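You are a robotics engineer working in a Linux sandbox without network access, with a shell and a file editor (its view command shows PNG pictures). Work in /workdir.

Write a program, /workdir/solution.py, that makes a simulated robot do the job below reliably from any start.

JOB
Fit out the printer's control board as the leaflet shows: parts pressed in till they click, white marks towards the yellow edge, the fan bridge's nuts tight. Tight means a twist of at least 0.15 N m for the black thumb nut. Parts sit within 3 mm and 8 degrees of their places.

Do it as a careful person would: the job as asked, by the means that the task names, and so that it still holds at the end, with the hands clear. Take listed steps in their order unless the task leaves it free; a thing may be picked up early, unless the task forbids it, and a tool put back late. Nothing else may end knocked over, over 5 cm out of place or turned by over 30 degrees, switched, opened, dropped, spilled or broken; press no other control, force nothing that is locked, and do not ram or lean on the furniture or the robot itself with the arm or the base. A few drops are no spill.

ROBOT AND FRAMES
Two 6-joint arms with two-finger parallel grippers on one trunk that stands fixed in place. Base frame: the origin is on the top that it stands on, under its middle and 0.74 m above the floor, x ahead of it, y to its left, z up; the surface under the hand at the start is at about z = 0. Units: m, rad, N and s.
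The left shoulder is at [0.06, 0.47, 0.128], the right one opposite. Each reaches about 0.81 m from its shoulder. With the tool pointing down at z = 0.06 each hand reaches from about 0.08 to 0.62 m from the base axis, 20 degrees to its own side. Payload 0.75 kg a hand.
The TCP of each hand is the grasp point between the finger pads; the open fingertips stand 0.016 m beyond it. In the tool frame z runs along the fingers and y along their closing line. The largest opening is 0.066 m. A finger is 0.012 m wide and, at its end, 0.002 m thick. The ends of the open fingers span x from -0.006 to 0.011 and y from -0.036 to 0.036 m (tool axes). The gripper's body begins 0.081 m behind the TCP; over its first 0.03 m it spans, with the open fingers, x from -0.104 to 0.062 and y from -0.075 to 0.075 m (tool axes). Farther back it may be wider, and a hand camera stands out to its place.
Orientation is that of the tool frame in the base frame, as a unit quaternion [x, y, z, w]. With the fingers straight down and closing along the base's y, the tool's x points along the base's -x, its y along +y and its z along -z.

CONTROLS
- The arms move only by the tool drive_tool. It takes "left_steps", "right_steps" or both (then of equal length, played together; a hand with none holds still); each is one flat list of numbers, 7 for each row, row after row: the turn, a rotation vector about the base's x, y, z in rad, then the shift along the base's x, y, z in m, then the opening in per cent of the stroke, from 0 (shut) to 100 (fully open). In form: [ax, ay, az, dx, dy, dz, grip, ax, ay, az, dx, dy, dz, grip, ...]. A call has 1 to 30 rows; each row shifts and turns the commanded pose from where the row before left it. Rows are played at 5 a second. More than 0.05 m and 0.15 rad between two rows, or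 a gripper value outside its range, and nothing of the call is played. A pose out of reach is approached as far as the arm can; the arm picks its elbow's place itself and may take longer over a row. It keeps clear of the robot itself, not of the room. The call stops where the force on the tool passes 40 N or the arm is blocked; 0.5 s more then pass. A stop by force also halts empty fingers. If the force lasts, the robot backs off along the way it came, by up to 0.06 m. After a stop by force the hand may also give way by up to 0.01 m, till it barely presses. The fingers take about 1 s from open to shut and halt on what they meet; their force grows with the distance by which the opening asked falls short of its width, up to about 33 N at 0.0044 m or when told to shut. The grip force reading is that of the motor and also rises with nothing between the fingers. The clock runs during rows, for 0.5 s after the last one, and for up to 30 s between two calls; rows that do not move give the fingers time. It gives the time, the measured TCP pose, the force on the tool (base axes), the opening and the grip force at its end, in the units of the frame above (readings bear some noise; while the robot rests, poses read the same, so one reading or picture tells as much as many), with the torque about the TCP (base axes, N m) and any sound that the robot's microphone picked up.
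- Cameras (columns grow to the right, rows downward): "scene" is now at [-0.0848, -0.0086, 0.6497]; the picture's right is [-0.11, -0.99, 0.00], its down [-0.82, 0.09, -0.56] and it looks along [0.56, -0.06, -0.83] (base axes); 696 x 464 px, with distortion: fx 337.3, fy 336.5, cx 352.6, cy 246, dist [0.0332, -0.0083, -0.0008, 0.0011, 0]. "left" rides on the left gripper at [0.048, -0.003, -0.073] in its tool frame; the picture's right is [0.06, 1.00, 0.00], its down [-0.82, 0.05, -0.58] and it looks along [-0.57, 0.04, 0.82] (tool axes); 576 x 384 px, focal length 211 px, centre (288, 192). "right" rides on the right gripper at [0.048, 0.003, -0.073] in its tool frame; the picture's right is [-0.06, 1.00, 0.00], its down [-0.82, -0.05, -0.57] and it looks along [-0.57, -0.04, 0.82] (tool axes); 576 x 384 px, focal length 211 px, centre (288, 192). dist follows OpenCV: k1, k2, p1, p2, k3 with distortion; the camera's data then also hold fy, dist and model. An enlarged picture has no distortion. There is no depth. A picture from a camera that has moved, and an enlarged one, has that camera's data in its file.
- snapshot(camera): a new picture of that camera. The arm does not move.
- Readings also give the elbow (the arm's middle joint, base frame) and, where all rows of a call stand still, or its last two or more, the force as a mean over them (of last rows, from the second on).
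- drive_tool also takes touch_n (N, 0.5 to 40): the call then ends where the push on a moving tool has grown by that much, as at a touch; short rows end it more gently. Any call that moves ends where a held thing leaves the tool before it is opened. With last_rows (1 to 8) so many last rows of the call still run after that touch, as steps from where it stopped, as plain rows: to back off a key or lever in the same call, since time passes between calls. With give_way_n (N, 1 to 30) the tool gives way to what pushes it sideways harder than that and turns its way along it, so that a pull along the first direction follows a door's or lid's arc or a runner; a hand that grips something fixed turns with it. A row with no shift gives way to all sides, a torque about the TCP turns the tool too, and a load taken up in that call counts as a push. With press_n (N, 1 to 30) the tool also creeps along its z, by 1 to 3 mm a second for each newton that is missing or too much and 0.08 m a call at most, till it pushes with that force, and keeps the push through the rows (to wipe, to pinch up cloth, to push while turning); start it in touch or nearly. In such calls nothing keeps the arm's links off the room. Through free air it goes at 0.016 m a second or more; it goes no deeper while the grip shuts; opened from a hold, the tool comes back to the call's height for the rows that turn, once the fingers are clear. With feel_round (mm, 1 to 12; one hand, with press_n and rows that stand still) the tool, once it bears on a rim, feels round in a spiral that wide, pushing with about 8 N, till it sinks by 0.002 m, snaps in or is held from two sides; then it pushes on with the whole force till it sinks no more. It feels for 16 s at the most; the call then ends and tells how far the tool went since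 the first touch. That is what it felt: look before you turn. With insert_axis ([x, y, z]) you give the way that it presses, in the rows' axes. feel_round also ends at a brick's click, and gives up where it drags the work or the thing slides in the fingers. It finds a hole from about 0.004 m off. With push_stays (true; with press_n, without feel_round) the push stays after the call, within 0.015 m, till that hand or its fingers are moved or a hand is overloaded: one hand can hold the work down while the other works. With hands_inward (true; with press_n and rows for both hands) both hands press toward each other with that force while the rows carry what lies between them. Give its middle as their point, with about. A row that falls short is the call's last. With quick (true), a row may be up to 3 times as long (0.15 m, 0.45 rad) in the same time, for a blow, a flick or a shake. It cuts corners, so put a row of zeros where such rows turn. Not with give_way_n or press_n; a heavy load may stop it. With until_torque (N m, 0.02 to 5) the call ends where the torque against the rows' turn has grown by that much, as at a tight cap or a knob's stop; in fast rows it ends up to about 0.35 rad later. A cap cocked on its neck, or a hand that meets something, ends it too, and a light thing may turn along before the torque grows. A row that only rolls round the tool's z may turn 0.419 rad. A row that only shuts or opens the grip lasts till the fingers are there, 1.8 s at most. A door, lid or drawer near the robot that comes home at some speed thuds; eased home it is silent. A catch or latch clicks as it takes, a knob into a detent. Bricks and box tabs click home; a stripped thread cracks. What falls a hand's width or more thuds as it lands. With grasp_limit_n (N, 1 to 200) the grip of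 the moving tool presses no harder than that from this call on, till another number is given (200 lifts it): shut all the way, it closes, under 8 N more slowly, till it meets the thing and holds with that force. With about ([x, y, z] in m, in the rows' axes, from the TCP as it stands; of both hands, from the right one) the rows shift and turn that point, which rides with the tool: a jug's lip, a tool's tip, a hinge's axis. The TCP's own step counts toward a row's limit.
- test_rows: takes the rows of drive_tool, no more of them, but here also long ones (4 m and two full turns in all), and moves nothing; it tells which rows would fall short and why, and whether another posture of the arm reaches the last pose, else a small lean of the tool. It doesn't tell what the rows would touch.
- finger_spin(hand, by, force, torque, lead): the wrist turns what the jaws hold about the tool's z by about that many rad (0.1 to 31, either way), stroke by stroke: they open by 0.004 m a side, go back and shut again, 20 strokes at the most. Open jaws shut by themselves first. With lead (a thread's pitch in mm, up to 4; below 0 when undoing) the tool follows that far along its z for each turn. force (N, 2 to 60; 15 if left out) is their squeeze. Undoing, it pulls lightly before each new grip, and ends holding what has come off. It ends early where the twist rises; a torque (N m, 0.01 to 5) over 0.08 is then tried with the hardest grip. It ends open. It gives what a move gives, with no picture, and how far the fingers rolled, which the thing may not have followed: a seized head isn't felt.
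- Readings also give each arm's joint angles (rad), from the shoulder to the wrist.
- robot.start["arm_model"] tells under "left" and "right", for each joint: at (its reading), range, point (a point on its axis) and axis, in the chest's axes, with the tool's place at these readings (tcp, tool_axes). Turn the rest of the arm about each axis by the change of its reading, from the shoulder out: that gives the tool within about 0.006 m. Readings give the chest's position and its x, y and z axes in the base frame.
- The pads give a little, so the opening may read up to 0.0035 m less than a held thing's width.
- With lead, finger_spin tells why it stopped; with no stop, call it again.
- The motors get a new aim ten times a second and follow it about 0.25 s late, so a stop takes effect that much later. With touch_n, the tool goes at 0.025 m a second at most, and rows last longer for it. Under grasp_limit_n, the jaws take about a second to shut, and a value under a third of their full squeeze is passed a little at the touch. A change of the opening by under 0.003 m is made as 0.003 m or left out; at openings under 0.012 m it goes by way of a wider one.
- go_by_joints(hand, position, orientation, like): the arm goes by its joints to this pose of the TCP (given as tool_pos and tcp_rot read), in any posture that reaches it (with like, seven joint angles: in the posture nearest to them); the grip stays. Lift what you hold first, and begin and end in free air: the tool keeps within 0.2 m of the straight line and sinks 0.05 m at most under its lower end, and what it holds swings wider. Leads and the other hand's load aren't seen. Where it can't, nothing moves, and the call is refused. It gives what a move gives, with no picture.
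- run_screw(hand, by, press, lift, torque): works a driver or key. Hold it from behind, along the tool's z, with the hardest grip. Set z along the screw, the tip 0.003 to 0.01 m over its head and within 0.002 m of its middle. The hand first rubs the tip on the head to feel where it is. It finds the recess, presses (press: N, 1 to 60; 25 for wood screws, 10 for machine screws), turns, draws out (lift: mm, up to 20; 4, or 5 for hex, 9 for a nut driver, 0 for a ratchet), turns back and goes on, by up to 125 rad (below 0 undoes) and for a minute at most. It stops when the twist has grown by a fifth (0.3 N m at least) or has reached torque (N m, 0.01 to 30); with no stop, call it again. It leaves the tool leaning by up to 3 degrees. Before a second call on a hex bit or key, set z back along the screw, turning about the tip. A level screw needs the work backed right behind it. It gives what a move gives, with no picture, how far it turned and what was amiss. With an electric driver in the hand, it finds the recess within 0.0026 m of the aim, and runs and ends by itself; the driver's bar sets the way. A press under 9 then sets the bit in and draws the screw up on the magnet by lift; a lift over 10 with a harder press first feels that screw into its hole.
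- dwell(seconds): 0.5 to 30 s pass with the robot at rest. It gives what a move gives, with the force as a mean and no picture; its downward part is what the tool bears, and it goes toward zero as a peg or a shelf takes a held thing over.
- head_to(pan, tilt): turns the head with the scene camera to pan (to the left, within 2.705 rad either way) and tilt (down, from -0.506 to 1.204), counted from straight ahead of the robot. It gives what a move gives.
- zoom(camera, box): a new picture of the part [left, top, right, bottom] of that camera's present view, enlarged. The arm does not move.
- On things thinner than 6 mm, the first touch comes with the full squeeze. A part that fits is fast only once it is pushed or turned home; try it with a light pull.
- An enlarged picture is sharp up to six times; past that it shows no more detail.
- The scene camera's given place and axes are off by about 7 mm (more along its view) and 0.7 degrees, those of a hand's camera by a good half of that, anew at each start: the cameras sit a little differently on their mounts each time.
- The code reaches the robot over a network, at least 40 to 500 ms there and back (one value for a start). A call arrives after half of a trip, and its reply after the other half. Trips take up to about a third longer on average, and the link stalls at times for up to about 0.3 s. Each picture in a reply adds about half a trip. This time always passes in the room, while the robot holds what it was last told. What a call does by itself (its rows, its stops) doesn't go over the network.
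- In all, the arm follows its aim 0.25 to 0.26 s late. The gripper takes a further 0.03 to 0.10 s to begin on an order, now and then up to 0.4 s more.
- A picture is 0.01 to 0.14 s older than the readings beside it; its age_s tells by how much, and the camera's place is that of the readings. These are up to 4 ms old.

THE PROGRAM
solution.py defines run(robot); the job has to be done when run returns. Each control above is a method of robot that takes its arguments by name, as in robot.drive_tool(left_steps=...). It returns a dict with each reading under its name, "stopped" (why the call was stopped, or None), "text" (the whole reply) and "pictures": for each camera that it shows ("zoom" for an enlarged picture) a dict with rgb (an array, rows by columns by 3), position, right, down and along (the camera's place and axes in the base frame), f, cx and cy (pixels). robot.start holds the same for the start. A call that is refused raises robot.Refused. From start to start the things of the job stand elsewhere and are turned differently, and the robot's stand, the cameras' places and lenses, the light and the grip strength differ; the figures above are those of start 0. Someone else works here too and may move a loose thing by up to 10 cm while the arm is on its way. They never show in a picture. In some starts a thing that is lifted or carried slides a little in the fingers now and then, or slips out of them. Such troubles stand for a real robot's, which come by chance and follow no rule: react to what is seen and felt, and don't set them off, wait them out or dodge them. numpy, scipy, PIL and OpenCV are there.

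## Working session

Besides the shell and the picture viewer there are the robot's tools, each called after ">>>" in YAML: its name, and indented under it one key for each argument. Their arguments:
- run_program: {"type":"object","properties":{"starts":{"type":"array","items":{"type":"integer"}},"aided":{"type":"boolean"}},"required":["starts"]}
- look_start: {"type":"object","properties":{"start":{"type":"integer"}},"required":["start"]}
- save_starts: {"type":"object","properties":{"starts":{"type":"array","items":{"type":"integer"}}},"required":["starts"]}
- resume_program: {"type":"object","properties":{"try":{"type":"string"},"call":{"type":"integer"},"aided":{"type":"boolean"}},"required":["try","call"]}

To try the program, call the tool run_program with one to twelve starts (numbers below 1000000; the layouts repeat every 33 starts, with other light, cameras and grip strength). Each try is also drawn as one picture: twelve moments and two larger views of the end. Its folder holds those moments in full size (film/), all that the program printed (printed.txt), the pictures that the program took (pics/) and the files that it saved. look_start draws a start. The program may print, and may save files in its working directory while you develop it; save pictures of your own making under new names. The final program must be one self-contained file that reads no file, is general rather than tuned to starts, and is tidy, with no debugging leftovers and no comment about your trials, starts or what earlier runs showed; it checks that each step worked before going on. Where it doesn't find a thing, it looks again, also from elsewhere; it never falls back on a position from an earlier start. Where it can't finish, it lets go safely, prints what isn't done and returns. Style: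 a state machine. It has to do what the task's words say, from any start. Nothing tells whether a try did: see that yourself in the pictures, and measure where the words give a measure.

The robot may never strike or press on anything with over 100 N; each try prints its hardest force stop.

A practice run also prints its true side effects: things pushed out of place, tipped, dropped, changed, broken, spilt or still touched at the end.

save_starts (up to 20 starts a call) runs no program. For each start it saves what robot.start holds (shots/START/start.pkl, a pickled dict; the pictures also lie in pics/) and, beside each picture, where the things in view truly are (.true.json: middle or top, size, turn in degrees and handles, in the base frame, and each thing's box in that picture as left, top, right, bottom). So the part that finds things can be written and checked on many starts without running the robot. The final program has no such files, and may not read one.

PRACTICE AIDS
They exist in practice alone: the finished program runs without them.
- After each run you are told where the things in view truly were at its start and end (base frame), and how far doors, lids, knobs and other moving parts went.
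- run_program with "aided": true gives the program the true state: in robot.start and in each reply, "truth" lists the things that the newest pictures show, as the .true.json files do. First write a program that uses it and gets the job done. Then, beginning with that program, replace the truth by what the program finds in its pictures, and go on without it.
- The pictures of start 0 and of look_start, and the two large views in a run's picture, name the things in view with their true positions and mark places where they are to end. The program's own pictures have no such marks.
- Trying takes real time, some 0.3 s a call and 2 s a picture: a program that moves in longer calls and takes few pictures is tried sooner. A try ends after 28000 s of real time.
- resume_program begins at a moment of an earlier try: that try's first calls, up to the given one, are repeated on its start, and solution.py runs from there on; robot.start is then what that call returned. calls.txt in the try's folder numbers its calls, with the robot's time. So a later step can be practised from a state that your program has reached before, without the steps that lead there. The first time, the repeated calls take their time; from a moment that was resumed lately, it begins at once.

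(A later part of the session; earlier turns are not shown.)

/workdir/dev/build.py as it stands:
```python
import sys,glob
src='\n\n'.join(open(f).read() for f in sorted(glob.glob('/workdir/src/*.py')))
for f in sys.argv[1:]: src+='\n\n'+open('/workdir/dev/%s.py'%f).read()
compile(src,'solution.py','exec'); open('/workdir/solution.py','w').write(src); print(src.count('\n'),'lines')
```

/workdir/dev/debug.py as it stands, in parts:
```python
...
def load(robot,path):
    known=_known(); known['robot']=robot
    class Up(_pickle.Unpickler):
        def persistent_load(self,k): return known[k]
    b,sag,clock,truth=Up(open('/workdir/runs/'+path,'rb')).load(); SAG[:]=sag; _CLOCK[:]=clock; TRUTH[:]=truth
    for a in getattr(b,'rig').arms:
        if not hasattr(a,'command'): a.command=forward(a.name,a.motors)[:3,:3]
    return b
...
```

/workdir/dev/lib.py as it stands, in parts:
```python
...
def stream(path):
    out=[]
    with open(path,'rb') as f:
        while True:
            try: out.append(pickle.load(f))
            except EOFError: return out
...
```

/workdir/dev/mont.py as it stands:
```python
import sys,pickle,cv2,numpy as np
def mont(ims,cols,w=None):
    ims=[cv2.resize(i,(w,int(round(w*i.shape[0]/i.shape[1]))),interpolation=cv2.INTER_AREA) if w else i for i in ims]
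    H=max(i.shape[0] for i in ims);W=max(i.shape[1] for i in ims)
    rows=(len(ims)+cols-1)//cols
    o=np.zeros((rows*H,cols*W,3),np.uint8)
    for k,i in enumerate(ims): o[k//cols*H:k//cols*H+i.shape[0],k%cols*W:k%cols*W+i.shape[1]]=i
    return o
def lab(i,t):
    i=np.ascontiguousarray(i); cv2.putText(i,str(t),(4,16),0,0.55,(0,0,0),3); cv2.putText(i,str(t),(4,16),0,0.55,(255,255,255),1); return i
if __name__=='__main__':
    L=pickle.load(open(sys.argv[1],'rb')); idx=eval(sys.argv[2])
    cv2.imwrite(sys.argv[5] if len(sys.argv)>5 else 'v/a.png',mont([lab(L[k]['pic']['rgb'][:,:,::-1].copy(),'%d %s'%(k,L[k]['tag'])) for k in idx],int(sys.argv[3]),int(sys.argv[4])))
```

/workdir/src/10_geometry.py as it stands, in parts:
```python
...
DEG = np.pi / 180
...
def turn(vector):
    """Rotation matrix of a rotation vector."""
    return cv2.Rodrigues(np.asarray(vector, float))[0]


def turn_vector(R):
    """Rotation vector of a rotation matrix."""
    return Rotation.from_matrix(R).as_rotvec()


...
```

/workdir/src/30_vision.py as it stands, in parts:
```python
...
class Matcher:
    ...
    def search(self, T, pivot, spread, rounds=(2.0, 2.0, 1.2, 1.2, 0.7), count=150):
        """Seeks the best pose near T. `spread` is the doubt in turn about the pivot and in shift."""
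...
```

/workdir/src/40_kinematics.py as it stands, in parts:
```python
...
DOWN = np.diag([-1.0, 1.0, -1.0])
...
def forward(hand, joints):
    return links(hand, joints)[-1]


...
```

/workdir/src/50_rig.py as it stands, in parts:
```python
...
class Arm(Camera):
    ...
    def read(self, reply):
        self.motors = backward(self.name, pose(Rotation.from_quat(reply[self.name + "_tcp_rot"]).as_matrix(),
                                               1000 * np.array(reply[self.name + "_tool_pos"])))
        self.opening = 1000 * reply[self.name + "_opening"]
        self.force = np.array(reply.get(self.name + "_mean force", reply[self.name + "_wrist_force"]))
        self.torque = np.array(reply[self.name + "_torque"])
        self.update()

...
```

```bash
cd /workdir && cat dev/aim.py; cat > /tmp/t.py <<'EOF'
exec(open('/workdir/dev/lib.py').read())
run,h,a,b=sys.argv[1],sys.argv[2],int(sys.argv[3]),int(sys.argv[4])
R=None
for c in stream('/workdir/runs/%s/calls.pkl'%run):
    A=c['arms'][h]; M=forward(h,A['motors'])
    if h+'_steps' in c['args']:
        rows=np.reshape(c['args'][h+'_steps'],(-1,7))
        if R is None: R=M[:3,:3].copy(); p=M[:3,3].copy()
        else:
            for r in rows: R=turn(r[:3])@R; p=p+1000*r[3:6]
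        if c['stopped']: R=M[:3,:3].copy(); p=M[:3,3].copy()
        e=turn_vector(R@M[:3,:3].T)
        if a<=c['n']<=b: print(c['n'],len(rows),[k for k in c['args'] if 'steps' not in k],'rot err tool',(e@M[:3,:3])/DEG,'pos err',(p-M[:3,3]).round(1),'q',A['motors'].round(2),(c['stopped'] or '')[:20])
EOF
python3 /tmp/t.py 031_start1 left 0 200 | awk 'NR%3==0 || $1>148'
```

```text
exec(open('/workdir/dev/lib.py').read())
run,a,b,h=sys.argv[1],int(sys.argv[2]),int(sys.argv[3]),sys.argv[4]
cmd=None
for c in stream('/workdir/runs/%s/calls.pkl'%run):
    if a<=c['n']<=b:
        A=c['arms'][h]; q=A['motors']; T=forward(h,q); E=joint_effects(h,q,T[:3,3])
        tau=-(E[3:].T@A['force']/1000+E[:3].T@A['torque']); est=q+tau/GAINS
        st=np.reshape(c['args'].get(h+'_steps',[0]*7),(-1,7))
        if cmd is None or c['stopped']: cmd=forward(h,est if cmd is None else q)
        else:
            for r in st: cmd=nudge(np.r_[r[:3],1000*r[3:6]],cmd[:3,3])@cmd
        print(c['n'],len(st),'roll %.1f'%st[:,2].sum(),'tcp',T[:3,3].round(1),'cmd-q',((backward(h,cmd)-q)*1000).round(0),'tau/K',(tau/GAINS*1000).round(0),'o %.0f'%A['opening'])
9 30 [] rot err tool [0.01 2.5  0.08] pos err [-3.2 -0.3  4.1] q [-1.58 -0.25  2.24  1.24  0.68  2.  ] 
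14 13 [] rot err tool [-0.85  1.28 -0.28] pos err [-3.6  0.3  2.1] q [-1.36 -0.42  2.15  0.64  0.63  0.99] 
20 15 [] rot err tool [-0.07  0.51 -0.14] pos err [-4.7 -0.3 -0.4] q [ 0.37 -0.34  1.81 -0.    1.65  0.4 ] 
51 12 [] rot err tool [0.5  0.13 0.36] pos err [ 2.  -2.8  3.7] q [-0.14  0.25  1.59 -0.32  1.33  0.11] 
56 2 [] rot err tool [ 0.95  1.58 -0.07] pos err [-1.7 -2.2  0.6] q [-0.58  0.56  1.38  0.17  1.38 -2.53] 
59 2 [] rot err tool [ 1.71  2.67 -0.44] pos err [ 0.5 -0.8 11. ] q [-0.57  0.57  1.42  0.18  1.33 -2.55] 
62 7 [] rot err tool [ 1.86  3.38 -0.3 ] pos err [ 1.2 -3.9 15.9] q [-0.58  0.53  1.35  0.17  1.45 -2.52] 
66 4 [] rot err tool [-1.35  0.54 11.52] pos err [-10.3  -8.5  15.3] q [-0.97  0.79  0.65 -0.13  1.45  0.61] 
70 2 [] rot err tool [ 0.38  2.02 11.21] pos err [-9.2 -8.7 -4.3] q [-0.97  0.78  0.7  -0.12  1.4   0.6 ] 
73 2 [] rot err tool [-1.33  0.43 11.48] pos err [-10.5 -10.3  16.9] q [-0.97  0.78  0.7  -0.12  1.41  0.61] 
76 3 [] rot err tool [ 0.44  3.21 10.7 ] pos err [-7.8 -4.4 -7. ] q [-0.98  0.77  0.73 -0.11  1.39  0.6 ] 
79 3 [] rot err tool [ 0.92  3.5  10.7 ] pos err [ -9.2  -2.8 -10.3] q [-0.98  0.76  0.77 -0.11  1.35  0.61] 
83 6 [] rot err tool [-1.43  0.46 11.05] pos err [-8.2 -8.9 17.6] q [-0.97  0.74  0.74 -0.11  1.42  0.61] 
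89 12 [] rot err tool [ 0.5   3.22 11.14] pos err [-10.1  -9.8 -10.2] q [-1.96 -0.12  2.29  0.28  1.46  2.02] 
98 30 [] rot err tool [-0.21  1.88 10.56] pos err [-11.4  -8.1  -6.7] q [ 0.33 -0.31  1.82  0.03  1.63  0.34] 
132 8 [] rot err tool [-0.28  0.93 11.59] pos err [-9.9 -9.9  1.4] q [-1.31  0.18  1.87 -0.22  0.69  0.44] 
139 3 [] rot err tool [ 0.84  2.43 10.97] pos err [-10.1  -8.4  -8.3] q [-1.4   0.52  1.31  0.01  1.35 -0.75] 
143 5 [] rot err tool [ 0.77  2.19 10.6 ] pos err [-10.1  -9.2  -8.2] q [-1.4   0.54  1.49  0.02  1.08 -0.77] 
146 1 [] rot err tool [ 1.86  0.7  11.2 ] pos err [ -9.4 -15.1   7.6] q [-1.4   0.55  1.49  0.02  1.08 -0.77] 
149 21 [] rot err tool [ 1.44  3.23 10.68] pos err [-8.7 -9.4 -2.2] q [-0.95  0.71  0.65  0.03  1.76 -2.21] 
150 5 [] rot err tool [ 2.46  3.94 11.08] pos err [-7.5 -8.4  9.6] q [-0.94  0.64  0.94 -0.    1.53 -2.21] 
152 2 [] rot err tool [ 1.54  3.26 10.74] pos err [-5.2 -8.8 -1.3] q [-0.94  0.65  0.93  0.01  1.53 -2.2 ] 
153 2 [] rot err tool [ 1.51  3.38 10.53] pos err [-6.4 -9.3 -1.3] q [-0.93  0.65  0.92 -0.    1.53 -2.2 ] 
154 2 [] rot err tool [ 2.26  3.99 10.8 ] pos err [-9.5 -8.4  8.8] q [-0.94  0.65  0.92  0.01  1.54 -2.2 ] 
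155 2 [] rot err tool [ 2.3   4.4  10.67] pos err [-7.5 -7.9  9.8] q [-0.94  0.65  0.93  0.    1.53 -2.2 ] 
156 3 [] rot err tool [ 2.35  3.92 11.09] pos err [-8.6 -8.4  6.6] q [-0.93  0.65  0.93 -0.    1.52 -2.2 ] 
157 3 [] rot err tool [ 0.59  2.63 10.86] pos err [ -8.9  -6.6 -10.4] q [-0.93  0.65  0.93 -0.01  1.52 -2.2 ] 
159 25 ['until_torque'] rot err tool [ 0.52  2.67 11.56] pos err [-10.2  -7.6  -7.7] q [-0.91  0.65  0.94 -0.05  1.51  2.71] 
161 2 [] rot err tool [-0.84  3.94 10.91] pos err [-10.1 -10.3   1.8] q [-0.89  0.65  0.94 -0.09  1.51  2.73] 
162 1 [] rot err tool [-0.26  4.22 10.94] pos err [-8.9 -9.5  1.4] q [-0.89  0.65  0.94 -0.1   1.52  2.74] 
163 3 [] rot err tool [ 0.05  4.4  11.35] pos err [ -9.3 -10.5   0.8] q [-0.92  0.65  0.91 -0.04  1.54  2.75] 
164 14 [] rot err tool [ 0.84  3.94 10.34] pos err [-7.7 -9.7 -1.4] q [-0.94  0.65  0.91  0.    1.54 -2.7 ] 
166 2 [] rot err tool [ 1.09  3.14 11.19] pos err [-10.5  -9.   -6. ] q [-0.95  0.66  0.94  0.04  1.51 -2.71] 
167 2 [] rot err tool [ 1.73  5.05 11.  ] pos err [-9.6 -8.3 12.6] q [-0.94  0.66  0.94  0.02  1.51 -2.71] 
168 2 [] rot err tool [ 1.36  4.64 11.18] pos err [-9.8 -8.2  8.8] q [-0.94  0.64  0.95  0.02  1.51 -2.71] 
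169 2 [] rot err tool [ 0.95  3.97 11.03] pos err [ -8.2 -10.   -1.9] q [-0.94  0.65  0.94  0.02  1.52 -2.7 ] 
170 1 [] rot err tool [ 0.95  3.97 11.03] pos err [-8.8 -9.6 -1.5] q [-0.94  0.65  0.94  0.02  1.52 -2.7 ] 
171 2 [] rot err tool [ 0.49  3.02 11.13] pos err [-10.4  -8.3  -8.7] q [-0.94  0.65  0.94  0.02  1.52 -2.7 ] 
172 19 ['until_torque'] rot err tool [ 0.58  2.77 11.83] pos err [-10.4  -8.7  -6.7] q [-0.93  0.64  0.97 -0.02  1.49  2.7 ] 
173 2 [] rot err tool [-0.77  4.57 10.75] pos err [ -9.2 -10.2   3.5] q [-0.92  0.64  0.98 -0.04  1.48  2.72] 
174 1 [] rot err tool [-0.33  4.41 10.77] pos err [-8.8 -8.6  4.1] q [-0.92  0.64  0.98 -0.05  1.48  2.72] 
175 2 [] rot err tool [-0.02  3.9  11.37] pos err [ -8.7 -10.6  -2.2] q [-0.93  0.64  0.94 -0.01  1.51  2.73] 
176 14 [] rot err tool [ 0.81  3.82 10.3 ] pos err [-7.4 -9.7 -2.3] q [-0.94  0.65  0.94  0.02  1.52 -2.7 ] 
178 2 [] rot err tool [ 0.8   2.96 10.92] pos err [-10.1  -8.2  -7.5] q [-0.94  0.65  0.93  0.04  1.52 -2.7 ] 
179 2 [] rot err tool [ 1.49  4.77 10.73] pos err [-8.6 -8.5  9.2] q [-0.94  0.65  0.95  0.02  1.52 -2.7 ] 
180 2 [] rot err tool [ 1.77  5.35 10.73] pos err [ -6.7 -10.1  12.2] q [-0.94  0.65  0.94  0.02  1.52 -2.7 ] 
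181 1 [] rot err tool [ 1.69  5.11 10.73] pos err [-6.9 -9.3 12. ] q [-0.94  0.65  0.94  0.02  1.51 -2.7 ] 
182 2 [] rot err tool [ 0.54  2.86 10.93] pos err [-9.9 -7.5 -9. ] q [-0.94  0.65  0.94  0.01  1.52 -2.7 ] 
183 19 ['until_torque'] rot err tool [ 0.44  2.84 11.7 ] pos err [-10.8  -8.4  -6.9] q [-0.92  0.64  0.96 -0.02  1.5   2.7 ] 
184 2 [] rot err tool [-0.98  4.5  10.8 ] pos err [-8.5 -9.3  3.1] q [-0.92  0.65  0.96 -0.04  1.5   2.71] 
185 1 [] rot err tool [-0.41  4.05 10.82] pos err [-9.  -7.5  3.4] q [-0.92  0.64  0.96 -0.05  1.49  2.71] 
186 2 [] rot err tool [ 0.31  4.02 11.53] pos err [ -9.9 -11.2  -2.7] q [-0.92  0.65  0.94 -0.02  1.52  2.72] 
187 14 [] rot err tool [ 0.84  3.89 10.35] pos err [-7.1 -9.7 -2.1] q [-0.94  0.65  0.94  0.02  1.52 -2.7 ] 
189 5 [] rot err tool [ 0.9   3.52 11.21] pos err [-9.  -9.  -2.4] q [-0.96  0.67  0.77  0.05  1.67 -2.71] 
190 2 [] rot err tool [ 1.37  3.99 11.17] pos err [-10.4  -8.5   0. ] q [-0.96  0.68  0.75  0.05  1.68 -2.71] 
192 4 [] rot err tool [ 1.43  4.86 10.71] pos err [-9.  -5.7  9.9] q [-0.94  0.67  0.8   0.02  1.64 -2.71] 
193 4 [] rot err tool [ 1.3   5.1  10.67] pos err [-8.2 -6.7  9.2] q [-0.94  0.65  0.93  0.02  1.53 -2.71] 
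194 1 [] rot err tool [ 1.31  4.77 11.17] pos err [-8.6 -6.5  9.5] q [-0.94  0.65  0.94  0.02  1.52 -2.71] 
196 5 [] rot err tool [ 0.66  3.59 10.74] pos err [-7.2 -9.5 -2. ] q [-0.94  0.64  0.81  0.02  1.65 -2.7 ] 
197 2 [] rot err tool [ 0.96  4.15 10.82] pos err [-8.2 -8.8 -2.6] q [-0.94  0.65  0.78  0.02  1.67 -2.71] 
199 4 [] rot err tool [ 0.65  3.2  11.02] pos err [-9.9 -8.3 -6.6] q [-0.94  0.67  0.8   0.02  1.64 -2.71] 
200 4 [] rot err tool [ 1.44  4.65 11.23] pos err [-10.9  -9.4   9.6] q [-0.94  0.65  0.94  0.02  1.52 -2.71] 
```

```bash
cd /workdir && python3 /tmp/t.py 031_start1 left 62 67; grep -E "reply" runs/031_start*/log.txt | cut -c1-260 | head -40; cat src/60_room.py
```

```text
62 7 [] rot err tool [ 1.86  3.38 -0.3 ] pos err [ 1.2 -3.9 15.9] q [-0.58  0.53  1.35  0.17  1.45 -2.52] 
64 30 [] rot err tool [-0.19  0.63 11.4 ] pos err [-10.6  -8.6   8.8] q [-0.93  0.95  0.26 -0.15  1.71  0.2 ] 
65 4 [] rot err tool [-0.21  1.35 11.43] pos err [-10.6 -10.2   4.8] q [-0.95  0.97  0.23 -0.14  1.73  0.39] 
66 4 [] rot err tool [-1.35  0.54 11.52] pos err [-10.3  -8.5  15.3] q [-0.97  0.79  0.65 -0.13  1.45  0.61] 
runs/031_start0/log.txt:[ 417 #226]    reply drive_tool stopped in row 13 (left hand): the torque grew by the amount asked; the commanded pose is now the measured one stopped in row 13 (left hand): the torque grew by the amount asked; the commanded pose is now
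runs/031_start0/log.txt:[ 601 #335]    reply drive_tool stopped in row 17 (right hand): the torque grew by the amount asked; the commanded pose is now the measured one stopped in row 17 (right hand): the torque grew by the amount asked; the commanded pose is n
runs/031_start1/log.txt:[ 108 #64]    reply drive_tool None left hand out of reach, approached as far as the arm can: row 29 (row 29: the arm is stretched; short by 0.005 m and 0.07 rad)
runs/031_start12/log.txt:[ 293 #203]    reply drive_tool stopped in row 5 (right hand): the torque grew by the amount asked; the commanded pose is now the measured one stopped in row 5 (right hand): the torque grew by the amount asked; the commanded pose is no
runs/031_start12/log.txt:[ 449 #316]    reply drive_tool stopped in row 7 (right hand): the torque grew by the amount asked; the commanded pose is now the measured one stopped in row 7 (right hand): the torque grew by the amount asked; the commanded pose is no
runs/031_start17/log.txt:[ 355 #229]    reply drive_tool stopped in row 6 (left hand): the torque grew by the amount asked; the commanded pose is now the measured one stopped in row 6 (left hand): the torque grew by the amount asked; the commanded pose is now 
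runs/031_start17/log.txt:[ 582 #381]    reply drive_tool stopped in row 6 (left hand): the torque grew by the amount asked; the commanded pose is now the measured one stopped in row 6 (left hand): the torque grew by the amount asked; the commanded pose is now 
runs/031_start24/log.txt:[ 176 #107]    reply drive_tool stopped in row 3 (right hand): the held thing left the tool; the commanded pose is now the measured one stopped in row 3 (right hand): the held thing left the tool; the commanded pose is now the measured
runs/031_start24/log.txt:[ 416 #250]    reply drive_tool stopped in row 5 (right hand): the torque grew by the amount asked; the commanded pose is now the measured one stopped in row 5 (right hand): the torque grew by the amount asked; the commanded pose is no
runs/031_start24/log.txt:[ 595 #362]    reply drive_tool stopped in row 16 (right hand): the torque grew by the amount asked; the commanded pose is now the measured one stopped in row 16 (right hand): the torque grew by the amount asked; the commanded pose is 
runs/031_start32/log.txt:[ 327 #218]    reply drive_tool stopped in row 3 (right hand): the torque grew by the amount asked; the commanded pose is now the measured one stopped in row 3 (right hand): the torque grew by the amount asked; the commanded pose is no
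runs/031_start32/log.txt:[ 352 #242]    reply drive_tool stopped in row 19 (right hand): the torque grew by the amount asked; the commanded pose is now the measured one stopped in row 19 (right hand): the torque grew by the amount asked; the commanded pose is 
runs/031_start32/log.txt:[ 502 #349]    reply drive_tool stopped in row 19 (right hand): the torque grew by the amount asked; the commanded pose is now the measured one stopped in row 19 (right hand): the torque grew by the amount asked; the commanded pose is 
# ---------------------------------------------------------------------------------------------
# Ways through the room
# ---------------------------------------------------------------------------------------------

# Balls that cover an arm: link, middle, radius.
ARM_BALLS = ([(1, (0, 0, z), 55) for z in (100, 200)] + [(2, (0, 0, z), 52) for z in (0, 70, 140)]
             + [(2, (0, 0, z), 42) for z in (200, 250, 300)]
             + [(6, (0, 0, -150), 45), (6, (3, 0, -2), 24), (6, (2, 0, -40), 38), (6, (52, 0, -80), 22)]
             + [(6, (x, 0, -120), 36) for x in (-45, -82)] + [(6, (0, y, -92), 33) for y in (-52, 0, 52)])
LINKS = slice(0, 9)  # the balls down to the wrist

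TABLE = Shape([block(3000, 3000, (-100, 0), "white")], 500)
CLUTTER = Shape([block(3000, 3000, (-100, 32), "white")], 500)
# The bench's walls, and its far corners, where other things are kept.
SURROUNDINGS = Shape([block((740, 900), 1700, (0, 900), "white")]
                     + [solid for side in (-1, 1) for solid in (block(1800, about(side * 900, 100), (0, 900), "white"),
                                                                block((535, 740), about(side * 740, 230), (0, 170), "white"),
                                                                block((630, 740), about(side * 550, 200), (0, 100), "white"))], 500)
MAST = Shape([column(5, 0, 50, (0, 16), "black"), block((-45, 35), 50, (0, 130), "black"),
              block((-60, 10), 44, (130, 480), "black")], 6)
HEAD = Shape([block((-160, 30), 150, (460, 760), "black"), block((-110, 30), 70, (130, 480), "black")], 50)
BASES = Shape([solid for x, y, _ in SHOULDERS.values() for solid in (
    column(x, y, 106, (0, 22), "black"), column(x, y, 76, (22, 150), "black"), block((-130, 0), about(y, 130), (0, 60), "black"))], 6)
FITTED_BOARD = Shape([block((-70, 72), 220, (-60, 40), "metal"), block((20, 68), 220, (0, 54), "metal")], 50)
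LEAFLET = Shape([(np.array([(x, y, z) for x, z in ((0, 0), (170, 300), (340, 0)) for y in (-218, 218)], float), "white", 0.0)], 8)


def arm_balls(arm, postures, opening):
    """Middles and radii of balls that cover an arm and what it holds, for an array of postures."""
    chain = links(arm.name, postures)
    balls = ARM_BALLS + [(6, (3, side * (opening / 2 + 6), z), radius) for side in (-1, 1) for z, radius in ((4, 15), (-42, 32))]
    if arm.load is not None:
        body, held = arm.load.kind.body, arm.load.place
        size = body.high - body.low
        count = int(size.max() / np.sort(size)[1] + 0.5)
        long = np.eye(3)[size.argmax()] * size.max()
        balls = balls + [(6, carry(held, body.middle + long * ((k + 0.5) / count - 0.5)), norm(size - long * (1 - 1 / count)) / 2)
                         for k in range(count)]
    middles = [chain[link][..., :3, :3] @ np.array(middle, float) + chain[link][..., :3, 3] for link, middle, _ in balls]
    return np.stack(middles, -2), np.array([radius for _, _, radius in balls], float)


class Room:
    """Plans the arms' ways round the board, the leaflet, the camera's mast and each other."""

    def __init__(self, rig):
        self.rig = rig
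        self.obstacles = [(shape, np.eye(4)) for shape in (CLUTTER, SURROUNDINGS, MAST, HEAD)]

    def furnish(self, board, leaflet):
        self.obstacles[4:] = [(FITTED_BOARD, board), (LEAFLET, leaflet)]

    def clearance(self, arm, postures, alone=False, balls=slice(None)):
        """Free room round the arm, or round some of its balls, in each of these postures."""
        middles, radii = arm_balls(arm, postures, max(arm.opening, arm.grip))
        free = np.min([shape.distance(carry(inverse(place), middles)) for shape, place in self.obstacles], 0)
        near_base = np.linalg.norm(middles[..., 8:, :2] - SHOULDERS[arm.name][:2], axis=-1) - 95
        free[..., 8:] = np.minimum(free[..., 8:], np.maximum(near_base, middles[..., 8:, 2] - 330))
        if not alone:
            other = self.rig.other(arm)
            theirs, their_radii = arm_balls(other, other.joints, other.opening)
            free = np.minimum(free, (np.linalg.norm(middles[..., None, :] - theirs, axis=-1) - their_radii).min(-1))
        return (free - radii)[..., balls].min(-1)

    @staticmethod
    def leg(arm, start, end):
        """Postures from one to another, a row apart, slower at both ends."""
        probe = forward(arm.name, np.linspace(start, end, 9))
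        steps = np.array([gap(a, b) for a, b in zip(probe, probe[1:])])
        rows = 8 * max(np.linalg.norm(steps[:, :3], axis=1).max() / 0.135, np.linalg.norm(steps[:, 3:], axis=1).max() / 40,
                       np.abs(end - start).max() / 8 / 0.2)
        pace = np.r_[0.5, np.ones(int(rows)), 0.5, 0.2]
        return start + np.outer(np.cumsum(pace) / pace.sum(), end - start)

    def is_free(self, arm, start, end):
        """Whether the way keeps its distance, or at least comes no nearer than its ends are."""
        count = int(np.abs(end - start) @ [14, 14, 10, 6, 6, 4]) + 3
        free = self.clearance(arm, np.linspace(start, end, count))
        share = np.linspace(0, 1, count)
        needed = np.minimum(20, np.minimum(free[0] - 2 + 2.5 * count * share, free[-1] - 2 + 2.5 * count * (1 - share)))
        return bool((free >= needed).all())

    def route(self, arm, goal):
        """The postures to pass on the way to a goal, ending with it."""
        start = arm.joints
        if self.is_free(arm, start, goal):
            return [goal]
        raised = [[backward(arm.name, shift(lift * Z - back * T[:3, 2]) @ T)
                   for lift, back in ((50, 0), (0, 60), (110, 0), (60, 60), (170, 0))] for T in forward(arm.name, [start, goal])]
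        stops = np.vstack(raised + [arm.home] + [a + (b - a) * share + RANDOM.normal(size=(25, 6)) * [0.2, 0.25, 0.3, 0.2, 0.3, 0.2]
                                                 for a, b in ((start, goal), (arm.home, goal), (arm.home, start)) for share in (0.3, 0.7)])
        stops = stops[(leeway(stops) > 0) & (self.clearance(arm, stops) > 20)]

        def length(a, b):
            return np.linalg.norm((a - b) * [3, 3, 2.5, 1, 1, 0.7], axis=-1)

        first, last = [], []
        for stop in stops[np.argsort(length(start, stops) + length(stops, goal))]:
            there, back = self.is_free(arm, start, stop), self.is_free(arm, stop, goal)
            if there and back:
                return [stop, goal]
            first, last = first + [stop] * there, last + [stop] * back
        pairs = sorted(itertools.product(first[:15], last[:15]), key=lambda pair: length(start, pair[0]) + length(*pair) + length(pair[1], goal))
        for a, b in pairs:
            if self.is_free(arm, a, b):
                return [a, b, goal]
        raise Trouble("there is no free way")

    def travel(self, arm, goal):
        """Takes the arm to a posture."""
        for _ in range(2):
            stops = [arm.joints] + self.route(arm, goal)
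            self.rig.lead(arm, np.vstack([self.leg(arm, a, b) for a, b in zip(stops, stops[1:])]))
            if norm(gap(arm.tool, forward(arm.name, goal))[3:]) < 25 and np.abs(arm.joints - goal).max() < 0.5:
                return
        raise Trouble("the arm did not get there")

    def approach(self, arm, goal, *offsets):
        """Travels to the first reachable one of some offsets from a tool pose, and goes on straight from there."""
        for offset in offsets:
            stop = backward(arm.name, shift(offset) @ goal)
            if leeway(stop) > 0.03:
                self.travel(arm, stop)
                return self.rig.move(arm, goal)
        self.travel(arm, backward(arm.name, goal))
```

```bash
cd /workdir && cat > /tmp/t.py <<'EOF'
exec(open('/workdir/dev/lib.py').read())
import re
run,h,a,b=sys.argv[1],sys.argv[2],int(sys.argv[3]),int(sys.argv[4])
far=[int(re.search(r'#(\d+)',l).group(1)) for l in open('/workdir/runs/%s/log.txt'%run) if 'out of reach' in l]
R=DOWN
for c in stream('/workdir/runs/%s/calls.pkl'%run):
    A=c['arms'][h]; M=forward(h,A['motors'])
    if h+'_steps' in c['args']:
        rows=np.reshape(c['args'][h+'_steps'],(-1,7))
        for r in rows: R=turn(r[:3])@R
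        if c['stopped'] or c['n'] in far: R=M[:3,:3].copy()
        e=turn_vector(R@M[:3,:3].T); aim=forward(h,A['aim'])[:3,:3]
        if a<=c['n']<=b: print(c['n'],len(rows),'err tool',((e@M[:3,:3])/DEG).round(1),'base',(e/DEG).round(1),'q',A['motors'].round(2),'o %.0f'%A['opening'],(c['stopped'] or '')[:20])
EOF
python3 /tmp/t.py 031_start1 left 0 190 | awk '$1<70 || $1>148 || NR%3==0'; python3 - <<'EOF'
import pickle
s=pickle.load(open('/workdir/shots/1/start.pkl','rb')) if __import__('os').path.exists('/workdir/shots/1/start.pkl') else None
print(s and (s['left_tcp_rot'],s['right_tcp_rot']))
EOF
```

```text
1 12 err tool [-0.4 -1.2 -0.2] base [ 0.4 -1.2  0.2] q [ 0.37 -0.33  1.83 -0.02  1.65  0.37] o 66 
6 24 err tool [-0.2 -1.   0.5] base [-1.  -0.5 -0.1] q [-0.89  0.79  0.58 -0.38  1.63  0.35] o 66 
9 30 err tool [-0.4  1.3 -0.1] base [-1.1 -0.3 -0.7] q [-1.58 -0.25  2.24  1.24  0.68  2.  ] o 66 
10 2 err tool [-0.4  1.3 -0.3] base [-1.2 -0.1 -0.7] q [-1.58 -0.26  2.25  1.25  0.68  2.02] o 66 
12 21 err tool [-1.2  0.3 -0. ] base [-1.1 -0.3  0.5] q [-0.58  0.13  1.57 -0.73  1.17  2.61] o 66 
14 13 err tool [-1.2  0.1 -0.5] base [-1.3 -0.3  0.1] q [-1.36 -0.42  2.15  0.64  0.63  0.99] o 66 
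16 16 err tool [ 0.  -0.9 -1. ] base [-1.2 -0.5  0.4] q [-1.41  0.72  0.68  0.57  1.62 -0.33] o 66 
18 24 err tool [ 0.7  0.5 -0. ] base [-0.7  0.3  0.3] q [-0.34  0.66  0.93 -1.01  1.77 -0.89] o 66 
20 15 err tool [-0.4 -0.7 -0.3] base [ 0.4 -0.7  0.4] q [ 0.37 -0.34  1.81 -0.    1.65  0.4 ] o 66 
21 1 err tool [-0.4 -0.7 -0.5] base [ 0.4 -0.7  0.5] q [ 0.37 -0.34  1.81 -0.    1.64  0.41] o 60 
23 1 err tool [-0.4 -0.7 -0.3] base [ 0.4 -0.7  0.4] q [ 0.37 -0.34  1.81 -0.    1.64  0.41] o 22 
51 12 err tool [ 0.1 -1.1  0.1] base [-0.3 -1.   0.2] q [-0.14  0.25  1.59 -0.32  1.33  0.11] o 66 
53 20 err tool [ 0.7  0.9 -0.4] base [-0.6 -1.   0.2] q [-0.58  0.56  1.22  0.17  1.58 -2.5 ] o 49 
54 5 err tool [ 0.3  0.6 -0.6] base [-0.4 -0.6  0.5] q [-0.58  0.56  1.38  0.16  1.39 -2.53] o 49 
56 2 err tool [ 0.6  0.4 -0.3] base [-0.1 -0.7  0.1] q [-0.58  0.56  1.38  0.17  1.38 -2.53] o 49 
57 2 err tool [ 0.5  0.6 -0.6] base [-0.4 -0.8  0.4] q [-0.58  0.56  1.38  0.17  1.39 -2.53] o 49 
58 5 err tool [ 0.8  0.5 -0.7] base [-0.2 -1.   0.5] q [-0.58  0.58  1.4   0.17  1.35 -2.54] o 49 
59 2 err tool [ 1.3  1.5 -0.7] base [-0.9 -1.9  0.3] q [-0.57  0.57  1.42  0.18  1.33 -2.55] o 49 
60 2 err tool [0.4 0.8 0.1] base [-0.6 -0.6 -0.2] q [-0.58  0.57  1.42  0.18  1.34 -2.54] o 49 
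61 1 err tool [ 0.5  0.9 -0.2] base [-0.7 -0.8  0.1] q [-0.58  0.57  1.41  0.18  1.34 -2.54] o 39 
62 7 err tool [ 1.5  2.2 -0.5] base [-1.5 -2.2  0.1] q [-0.58  0.53  1.35  0.17  1.45 -2.52] o 39 
64 30 err tool [0. 0. 0.] base [0. 0. 0.] q [-0.93  0.95  0.26 -0.15  1.71  0.2 ] o 39 
65 4 err tool [-0.1  0.7  0. ] base [ 0.7  0.  -0. ] q [-0.95  0.97  0.23 -0.14  1.73  0.39] o 39 
66 4 err tool [-1.1 -0.2  0.1] base [-0.2 -1.1  0.2] q [-0.97  0.79  0.65 -0.13  1.45  0.61] o 39 
68 2 err tool [-0.9  0.  -0.2] base [ 0.  -0.8  0.4] q [-0.97  0.77  0.72 -0.12  1.39  0.61] o 39 
69 2 err tool [-0.   0.9 -0.2] base [0.9 0.  0.2] q [-0.97  0.78  0.7  -0.12  1.41  0.6 ] o 39 
70 2 err tool [ 0.4  1.4 -0.2] base [1.4 0.5 0.1] q [-0.97  0.78  0.7  -0.12  1.4   0.6 ] o 39 
73 2 err tool [-1.1 -0.3  0.1] base [-0.3 -1.1  0.2] q [-0.97  0.78  0.7  -0.12  1.41  0.61] o 39 
76 3 err tool [ 0.4  2.6 -0.7] base [2.6 0.5 0.7] q [-0.98  0.77  0.73 -0.11  1.39  0.6 ] o 39 
79 3 err tool [ 0.8  3.  -0.7] base [2.9 1.  0.6] q [-0.98  0.76  0.77 -0.11  1.35  0.61] o 39 
83 6 err tool [-1.2 -0.3 -0.3] base [-0.3 -1.1  0.6] q [-0.97  0.74  0.74 -0.11  1.42  0.61] o 47 
89 12 err tool [ 0.4  2.6 -0.3] base [-1.7 -1.7 -1.2] q [-1.96 -0.12  2.29  0.28  1.46  2.02] o 66 
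98 30 err tool [-0.2  1.2 -0.8] base [0.2 1.2 0.9] q [ 0.33 -0.31  1.82  0.03  1.63  0.34] o 66 
132 8 err tool [-0.1  0.3  0.2] base [ 0.3 -0.2 -0.1] q [-1.31  0.18  1.87 -0.22  0.69  0.44] o 66 
139 3 err tool [ 0.8  1.9 -0.4] base [0.5 2.  0.5] q [-1.4   0.52  1.31  0.01  1.35 -0.75] o 33 
143 5 err tool [ 0.8  1.6 -0.8] base [0.3 1.8 0.8] q [-1.4   0.54  1.49  0.02  1.08 -0.77] o 33 
146 1 err tool [ 2.   0.3 -0.2] base [-1.5  1.4  0.1] q [-1.4   0.55  1.49  0.02  1.08 -0.77] o 23 
149 21 err tool [ 1.4  2.7 -0.7] base [-3.  -0.5  0.6] q [-0.95  0.71  0.65  0.03  1.76 -2.21] o 23 
150 5 err tool [ 2.3  3.6 -0.3] base [-4.1 -1.1  0.3] q [-0.94  0.64  0.94 -0.    1.53 -2.21] o 23 
152 2 err tool [ 1.4  2.8 -0.7] base [-3.1 -0.5  0.6] q [-0.94  0.65  0.93  0.01  1.53 -2.2 ] o 23 
153 2 err tool [ 1.4  2.9 -0.9] base [-3.2 -0.5  0.8] q [-0.93  0.65  0.92 -0.    1.53 -2.2 ] o 23 
154 2 err tool [ 2.1  3.6 -0.6] base [-4.1 -0.9  0.5] q [-0.94  0.65  0.92  0.01  1.54 -2.2 ] o 23 
155 2 err tool [ 2.1  4.  -0.7] base [-4.5 -0.8  0.7] q [-0.94  0.65  0.93  0.    1.53 -2.2 ] o 23 
156 3 err tool [ 2.2  3.5 -0.3] base [-4.  -1.1  0.3] q [-0.93  0.65  0.93 -0.    1.52 -2.2 ] o 23 
157 3 err tool [ 0.6  2.1 -0.5] base [-2.1  0.1  0.5] q [-0.93  0.65  0.93 -0.01  1.52 -2.2 ] o 23 
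159 25 err tool [0.5 2.1 0.2] base [-0.5 -2.1 -0. ] q [-0.91  0.65  0.94 -0.05  1.51  2.71] o 23 
161 2 err tool [-1.   3.2 -0.5] base [-2.3 -2.3  0.8] q [-0.89  0.65  0.94 -0.09  1.51  2.73] o 23 
162 1 err tool [-0.4  3.6 -0.5] base [-2.  -2.9  0.8] q [-0.89  0.65  0.94 -0.1   1.52  2.74] o 40 
163 3 err tool [-0.1  3.8 -0. ] base [-2.  -3.2  0.2] q [-0.92  0.65  0.91 -0.04  1.54  2.75] o 40 
164 14 err tool [ 0.7  3.4 -1.1] base [-3.2 -1.3  1. ] q [-0.94  0.65  0.91  0.    1.54 -2.7 ] o 40 
166 2 err tool [ 1.   2.6 -0.2] base [-2.4 -1.5  0.1] q [-0.95  0.66  0.94  0.04  1.51 -2.71] o 40 
167 2 err tool [ 1.5  4.6 -0.4] base [-4.2 -2.3  0.3] q [-0.94  0.66  0.94  0.02  1.51 -2.71] o 40 
168 2 err tool [ 1.1  4.1 -0.2] base [-3.8 -1.9  0.1] q [-0.94  0.64  0.95  0.02  1.51 -2.71] o 40 
169 2 err tool [ 0.8  3.4 -0.4] base [-3.2 -1.4  0.3] q [-0.94  0.65  0.94  0.02  1.52 -2.7 ] o 40 
170 1 err tool [ 0.8  3.4 -0.4] base [-3.2 -1.4  0.3] q [-0.94  0.65  0.94  0.02  1.52 -2.7 ] o 23 
171 2 err tool [ 0.4  2.4 -0.3] base [-2.3 -0.9  0.2] q [-0.94  0.65  0.94  0.02  1.52 -2.7 ] o 23 
172 19 err tool [0.6 2.2 0.4] base [-0.5 -2.2 -0.3] q [-0.93  0.64  0.97 -0.02  1.49  2.7 ] o 23 
173 2 err tool [-1.   3.8 -0.6] base [-2.7 -2.9  0.8] q [-0.92  0.64  0.98 -0.04  1.48  2.72] o 23 
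174 1 err tool [-0.5  3.7 -0.6] base [-2.2 -3.   0.9] q [-0.92  0.64  0.98 -0.05  1.48  2.72] o 40 
175 2 err tool [-0.2  3.3 -0. ] base [-1.7 -2.8  0.1] q [-0.93  0.64  0.94 -0.01  1.51  2.73] o 40 
176 14 err tool [ 0.7  3.3 -1.1] base [-3.1 -1.2  1. ] q [-0.94  0.65  0.94  0.02  1.52 -2.7 ] o 40 
178 2 err tool [ 0.7  2.4 -0.5] base [-2.2 -1.2  0.4] q [-0.94  0.65  0.93  0.04  1.52 -2.7 ] o 40 
179 2 err tool [ 1.3  4.3 -0.7] base [-4.  -2.   0.6] q [-0.94  0.65  0.95  0.02  1.52 -2.7 ] o 40 
180 2 err tool [ 1.5  4.9 -0.7] base [-4.5 -2.4  0.6] q [-0.94  0.65  0.94  0.02  1.52 -2.7 ] o 40 
181 1 err tool [ 1.4  4.6 -0.7] base [-4.3 -2.3  0.6] q [-0.94  0.65  0.94  0.02  1.51 -2.7 ] o 22 
182 2 err tool [ 0.5  2.3 -0.5] base [-2.2 -0.9  0.4] q [-0.94  0.65  0.94  0.01  1.52 -2.7 ] o 22 
183 19 err tool [0.4 2.3 0.3] base [-0.7 -2.2 -0.2] q [-0.92  0.64  0.96 -0.02  1.5   2.7 ] o 22 
184 2 err tool [-1.2  3.8 -0.6] base [-2.8 -2.7  0.8] q [-0.92  0.65  0.96 -0.04  1.5   2.71] o 22 
185 1 err tool [-0.6  3.4 -0.6] base [-2.1 -2.7  0.8] q [-0.92  0.64  0.96 -0.05  1.49  2.71] o 39 
186 2 err tool [0.2 3.4 0.1] base [-1.5 -3.1 -0. ] q [-0.92  0.65  0.94 -0.02  1.52  2.72] o 39 
187 14 err tool [ 0.7  3.3 -1.1] base [-3.2 -1.3  1. ] q [-0.94  0.65  0.94  0.02  1.52 -2.7 ] o 39 
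189 5 err tool [ 0.8  3.  -0.2] base [-2.8 -1.3  0. ] q [-0.96  0.67  0.77  0.05  1.67 -2.71] o 39 
190 2 err tool [ 1.2  3.5 -0.2] base [-3.2 -1.8  0. ] q [-0.96  0.68  0.75  0.05  1.68 -2.71] o 39 
([0.002, 1.0, 0.006, -0.005], [-0.002, 1.0, -0.007, -0.005])
```

```bash
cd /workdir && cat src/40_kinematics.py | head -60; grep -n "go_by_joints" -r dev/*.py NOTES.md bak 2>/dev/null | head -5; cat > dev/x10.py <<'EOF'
def run(robot):
    import pickle
    calls=[]
    with open('/workdir/runs/031_start1/calls.pkl','rb') as f:
        while True:
            try: calls.append(pickle.load(f))
            except EOFError: break
    def tell(k,r): print(k,r['clock'],r['left_tool_pos'],Rotation.from_quat(r['left_tcp_rot']).as_matrix()[:,2].round(3),r['left_joint angles'],r['left_wrist_force'],r['left_opening'],r['stopped'],[l for l in r['text'].split('\n') if not l.startswith(('clock','left','right','chest','head pan'))])
    def go(tag,**k):
        try: r=robot.go_by_joints(hand='left',**k); tell(tag,r); return r
        except robot.Refused as e: print(tag,'refused',e)
    r=robot.start; tell('start',r)
    r=go('same, holding',position=list(r['left_tool_pos']),orientation=list(r['left_tcp_rot']),like=list(r['left_joint angles'])) or r
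    r=robot.drive_tool(left_steps=[0,0,0,0,0,0,60]); tell('open',r)
    r=robot.drive_tool(left_steps=[0,0,0,0,0,0.012,60]); tell('up',r)
    r=go('same',position=list(r['left_tool_pos']),orientation=list(r['left_tcp_rot']),like=list(r['left_joint angles'])) or r
    z=Rotation.from_quat(r['left_tcp_rot']).as_matrix()[:,2]
    for k in range(0,14,2):
        r=robot.drive_tool(left_steps=[*map(float,-z*0.386),0,0,0,60]*2); tell(k,r)
    R=Rotation.from_quat(r['left_tcp_rot'])*Rotation.from_rotvec([0,0,5.4]); j=list(r['left_joint angles']); j[6]-=5.4
    r=go('roll',position=list(r['left_tool_pos']),orientation=R.as_quat().tolist(),like=j) or r
EOF
python3 dev/build.py x10
```

```text
# ---------------------------------------------------------------------------------------------
# Kinematics
# ---------------------------------------------------------------------------------------------

SHOULDERS = {"left": np.array([60.0, 470.0, 128.0]), "right": np.array([60.0, -470.0, 128.0])}
UPPER_ARM, UPPER_BEND, FOREARM, WRIST_TO_TCP = 305.85, 0.196, 300.0, 199.7
LONGEST_SPAN = 598.5  # from the shoulder to the wrist, for working
# Joints: waist, shoulder, elbow, forearm roll, wrist pitch, wrist roll. The wrist never passes straight.
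JOINT_LOW = np.array([-2.6, -1.6, 0.25, -2.9, 0.3, -2.9])
JOINT_HIGH = np.array([2.6, 1.15, 2.95, 2.9, 2.1, 2.9])
JOINT_AXES = (2, 1, 1, 2, 1, 2)
DOWN = np.diag([-1.0, 1.0, -1.0])


def spin(axis, angle):
    """Rotation matrices about one of the three axes, for an array of angles."""
    angle = np.asarray(angle, float)
    R = np.zeros(angle.shape + (3, 3))
    a, b = (axis + 1) % 3, (axis + 2) % 3
    R[..., axis, axis] = 1
    R[..., a, a] = R[..., b, b] = np.cos(angle)
    R[..., b, a] = np.sin(angle)
    R[..., a, b] = -R[..., b, a]
    return R


def links(hand, joints):
    """Poses of the six links, each at its joint, and of the tool; for an array of postures."""
    joints = np.asarray(joints, float)
    T = np.broadcast_to(shift(SHOULDERS[hand]), joints.shape[:-1] + (4, 4))
    lengths = {2: UPPER_ARM * np.array([np.sin(UPPER_BEND), 0, np.cos(UPPER_BEND)]), 3: FOREARM * Z}
    chain = []
    for k, axis in enumerate(JOINT_AXES):
        step = np.broadcast_to(shift(lengths.get(k, 0)), T.shape).copy()
        step[..., :3, :3] = spin(axis, joints[..., k])
        T = T @ step
        chain.append(T)
    return chain + [T @ shift(WRIST_TO_TCP * Z)]


def forward(hand, joints):
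    return links(hand, joints)[-1]


def backward(hand, T):
    """Joints for an array of tool poses; an arm that would have to be longer is stretched straight."""
    R = T[..., :3, :3]
    wrist = T[..., :3, 3] - WRIST_TO_TCP * R[..., 2] - SHOULDERS[hand]
    out, span = np.hypot(wrist[..., 0], wrist[..., 1]), np.linalg.norm(wrist, axis=-1)
    waist = np.arctan2(wrist[..., 1], wrist[..., 0])
    bend = np.arccos(np.clip((span ** 2 - UPPER_ARM ** 2 - FOREARM ** 2) / (2 * UPPER_ARM * FOREARM), -1, 1))
    lean = np.arctan2(out, wrist[..., 2]) - np.arctan2(FOREARM * np.sin(bend), UPPER_ARM + FOREARM * np.cos(bend))
    W = np.swapaxes(spin(2, waist) @ spin(1, lean + bend), -1, -2) @ R
    return np.stack([waist, lean - UPPER_BEND, bend + UPPER_BEND, np.arctan2(W[..., 1, 2], W[..., 0, 2]),
                     np.arccos(np.clip(W[..., 2, 2], -1, 1)), np.arctan2(W[..., 2, 1], -W[..., 2, 0])], -1)


def leeway(joints):
    """How far the joint nearest to its limit is from it; below zero, the posture is out of range."""
    return np.minimum(joints - JOINT_LOW, JOINT_HIGH - joints).min(-1)
2815 lines
```

>>> resume_program:
  try: "031_start1"
  call: 183

```text
start 1: the program ran to its end; ended at 308 s after 12 calls; force stops 0; side effects: cb bridge is still touched; picture: runs/034_start1/film.png
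truly, at the start (base frame, m): fan bridge middle [0.453, 0.27, 0.016], turned 110.0 degrees; blue driver module middle [0.374, 0.331, 0.008], turned -167.0 degrees; blue driver module middle [0.283, 0.372, 0.012], turned 160.0 degrees; gold driver module middle [0.34, 0.174, 0.016], turned 57.0 degrees; gold driver module middle [0.32, 0.125, 0.016], turned 7.0 degrees; red driver module middle [0.36, 0.1, 0.02], turned -90.0 degrees; processor module middle [0.314, 0.24, 0.015], turned 77.0 degrees; wireless module middle [0.3, 0.175, 0.015], turned -90.0 degrees; plug-in relay middle [0.103, 0.311, 0.008], turned 54.0 degrees; plug-in relay middle [0.216, 0.197, 0.016], turned -122.0 degrees; red fuse middle [0.31, -0.229, 0.011], turned 153.0 degrees; blue fuse middle [0.203, -0.21, 0.011], turned 173.0 degrees; yellow fuse middle [0.343, -0.182, 0.011], turned -26.0 degrees; green terminal block middle [0.365, -0.353, 0.015], turned -115.0 degrees; green terminal block middle [0.064, -0.33, 0.007], turned 179.0 degrees; orange terminal block middle [0.144, -0.23, 0.007], turned 180.0 degrees
truly, at the end (base frame, m): fan bridge middle [0.384, -0.054, 0.104], turned -92.0 degrees; blue driver module middle [0.374, 0.331, 0.008], turned -167.0 degrees; blue driver module middle [0.283, 0.372, 0.012], turned 160.0 degrees; gold driver module middle [0.34, 0.174, 0.016], turned 57.0 degrees; gold driver module middle [0.32, 0.125, 0.016], turned 7.0 degrees; red driver module middle [0.36, 0.1, 0.02], turned -90.0 degrees; processor module middle [0.314, 0.24, 0.015], turned 77.0 degrees; wireless module middle [0.3, 0.175, 0.015], turned -90.0 degrees; plug-in relay middle [0.103, 0.311, 0.008], turned 54.0 degrees; plug-in relay middle [0.216, 0.197, 0.016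], turned -122.0 degrees; red fuse middle [0.31, -0.229, 0.011], turned 156.0 degrees; blue fuse middle [0.203, -0.21, 0.011], turned 174.0 degrees; yellow fuse middle [0.343, -0.182, 0.011], turned -30.0 degrees; green terminal block middle [0.427, -0.36, 0.015], turned -115.0 degrees; green terminal block middle [0.064, -0.33, 0.007], turned 179.0 degrees; orange terminal block middle [0.144, -0.23, 0.007], turned 180.0 degrees
start 292.1 [0.3794, 0.04, 0.1223] [ 0.01  -0.042 -0.999] [0.925, 0.644, 0.0, 0.96, 0.017, 1.497, -2.7] [-1.3, 2.4, 0.9] 0.0223 None []
same, holding 292.9 [0.3794, 0.04, 0.1223] [ 0.01  -0.042 -0.999] [0.925, 0.646, 0.0, 0.958, 0.017, 1.497, -2.704] [-0.5, 1.0, 7.3] 0.0223 None []
open 294.7 [0.3795, 0.0399, 0.1223] [ 0.012 -0.042 -0.999] [0.925, 0.646, 0.0, 0.96, 0.016, 1.497, -2.704] [2.6, -2.3, 1.3] 0.0393 None []
up 295.4 [0.3779, 0.0419, 0.1248] [-0.    -0.027 -1.   ] [0.925, 0.651, 0.0, 0.941, 0.016, 1.529, -2.704] [-4.7, 5.3, -1.1] 0.0393 None []
same 296.2 [0.3781, 0.0421, 0.1209] [-0.005 -0.021 -1.   ] [0.925, 0.658, 0.0, 0.941, 0.017, 1.529, -2.704] [0.6, 0.1, 0.9] 0.0393 None []
0 297.2 [0.3783, 0.0434, 0.1185] [-0.006 -0.013 -1.   ] [0.925, 0.66, 0.0, 0.944, 0.012, 1.531, -1.934] [-1.1, 1.5, 0.3] 0.0393 None []
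2 298.3 [0.3772, 0.0454, 0.1171] [-0.014  0.001 -1.   ] [0.925, 0.665, 0.0, 0.941, 0.01, 1.545, -1.161] [-2.4, 4.3, -0.9] 0.0393 None []
4 299.2 [0.3768, 0.0449, 0.117] [-0.015  0.004 -1.   ] [0.927, 0.668, 0.0, 0.934, 0.01, 1.55, -0.391] [-3.8, 6.7, -0.8] 0.0393 None []
6 300.2 [0.3762, 0.044, 0.1165] [-0.02   0.002 -1.   ] [0.927, 0.672, 0.0, 0.929, 0.014, 1.553, 0.382] [-2.3, 3.4, -1.3] 0.0393 None []
8 301.2 [0.3762, 0.0419, 0.1165] [-0.021 -0.006 -1.   ] [0.927, 0.675, 0.0, 0.923, 0.023, 1.552, 1.148] [-0.1, -1.3, 2.1] 0.0393 None []
10 302.2 [0.367, 0.033, 0.1169] [-0.025 -0.022 -0.999] [0.946, 0.672, 0.0, 0.929, 0.033, 1.538, 1.911] [-1.2, -3.0, 2.6] 0.0393 None []
12 303.1 [0.3728, 0.0371, 0.1161] [-0.02  -0.017 -1.   ] [0.935, 0.672, 0.0, 0.932, 0.026, 1.534, 2.691] [1.2, -3.0, 2.4] 0.0392 None []
roll 307.9 [0.4133, 0.0686, 0.113] [ 0.006  0.001 -1.   ] [0.852, 0.677, 0.0, 0.935, -0.007, 1.527, -2.684] [11.8, 3.9, 7.2] 0.0377 None []
```

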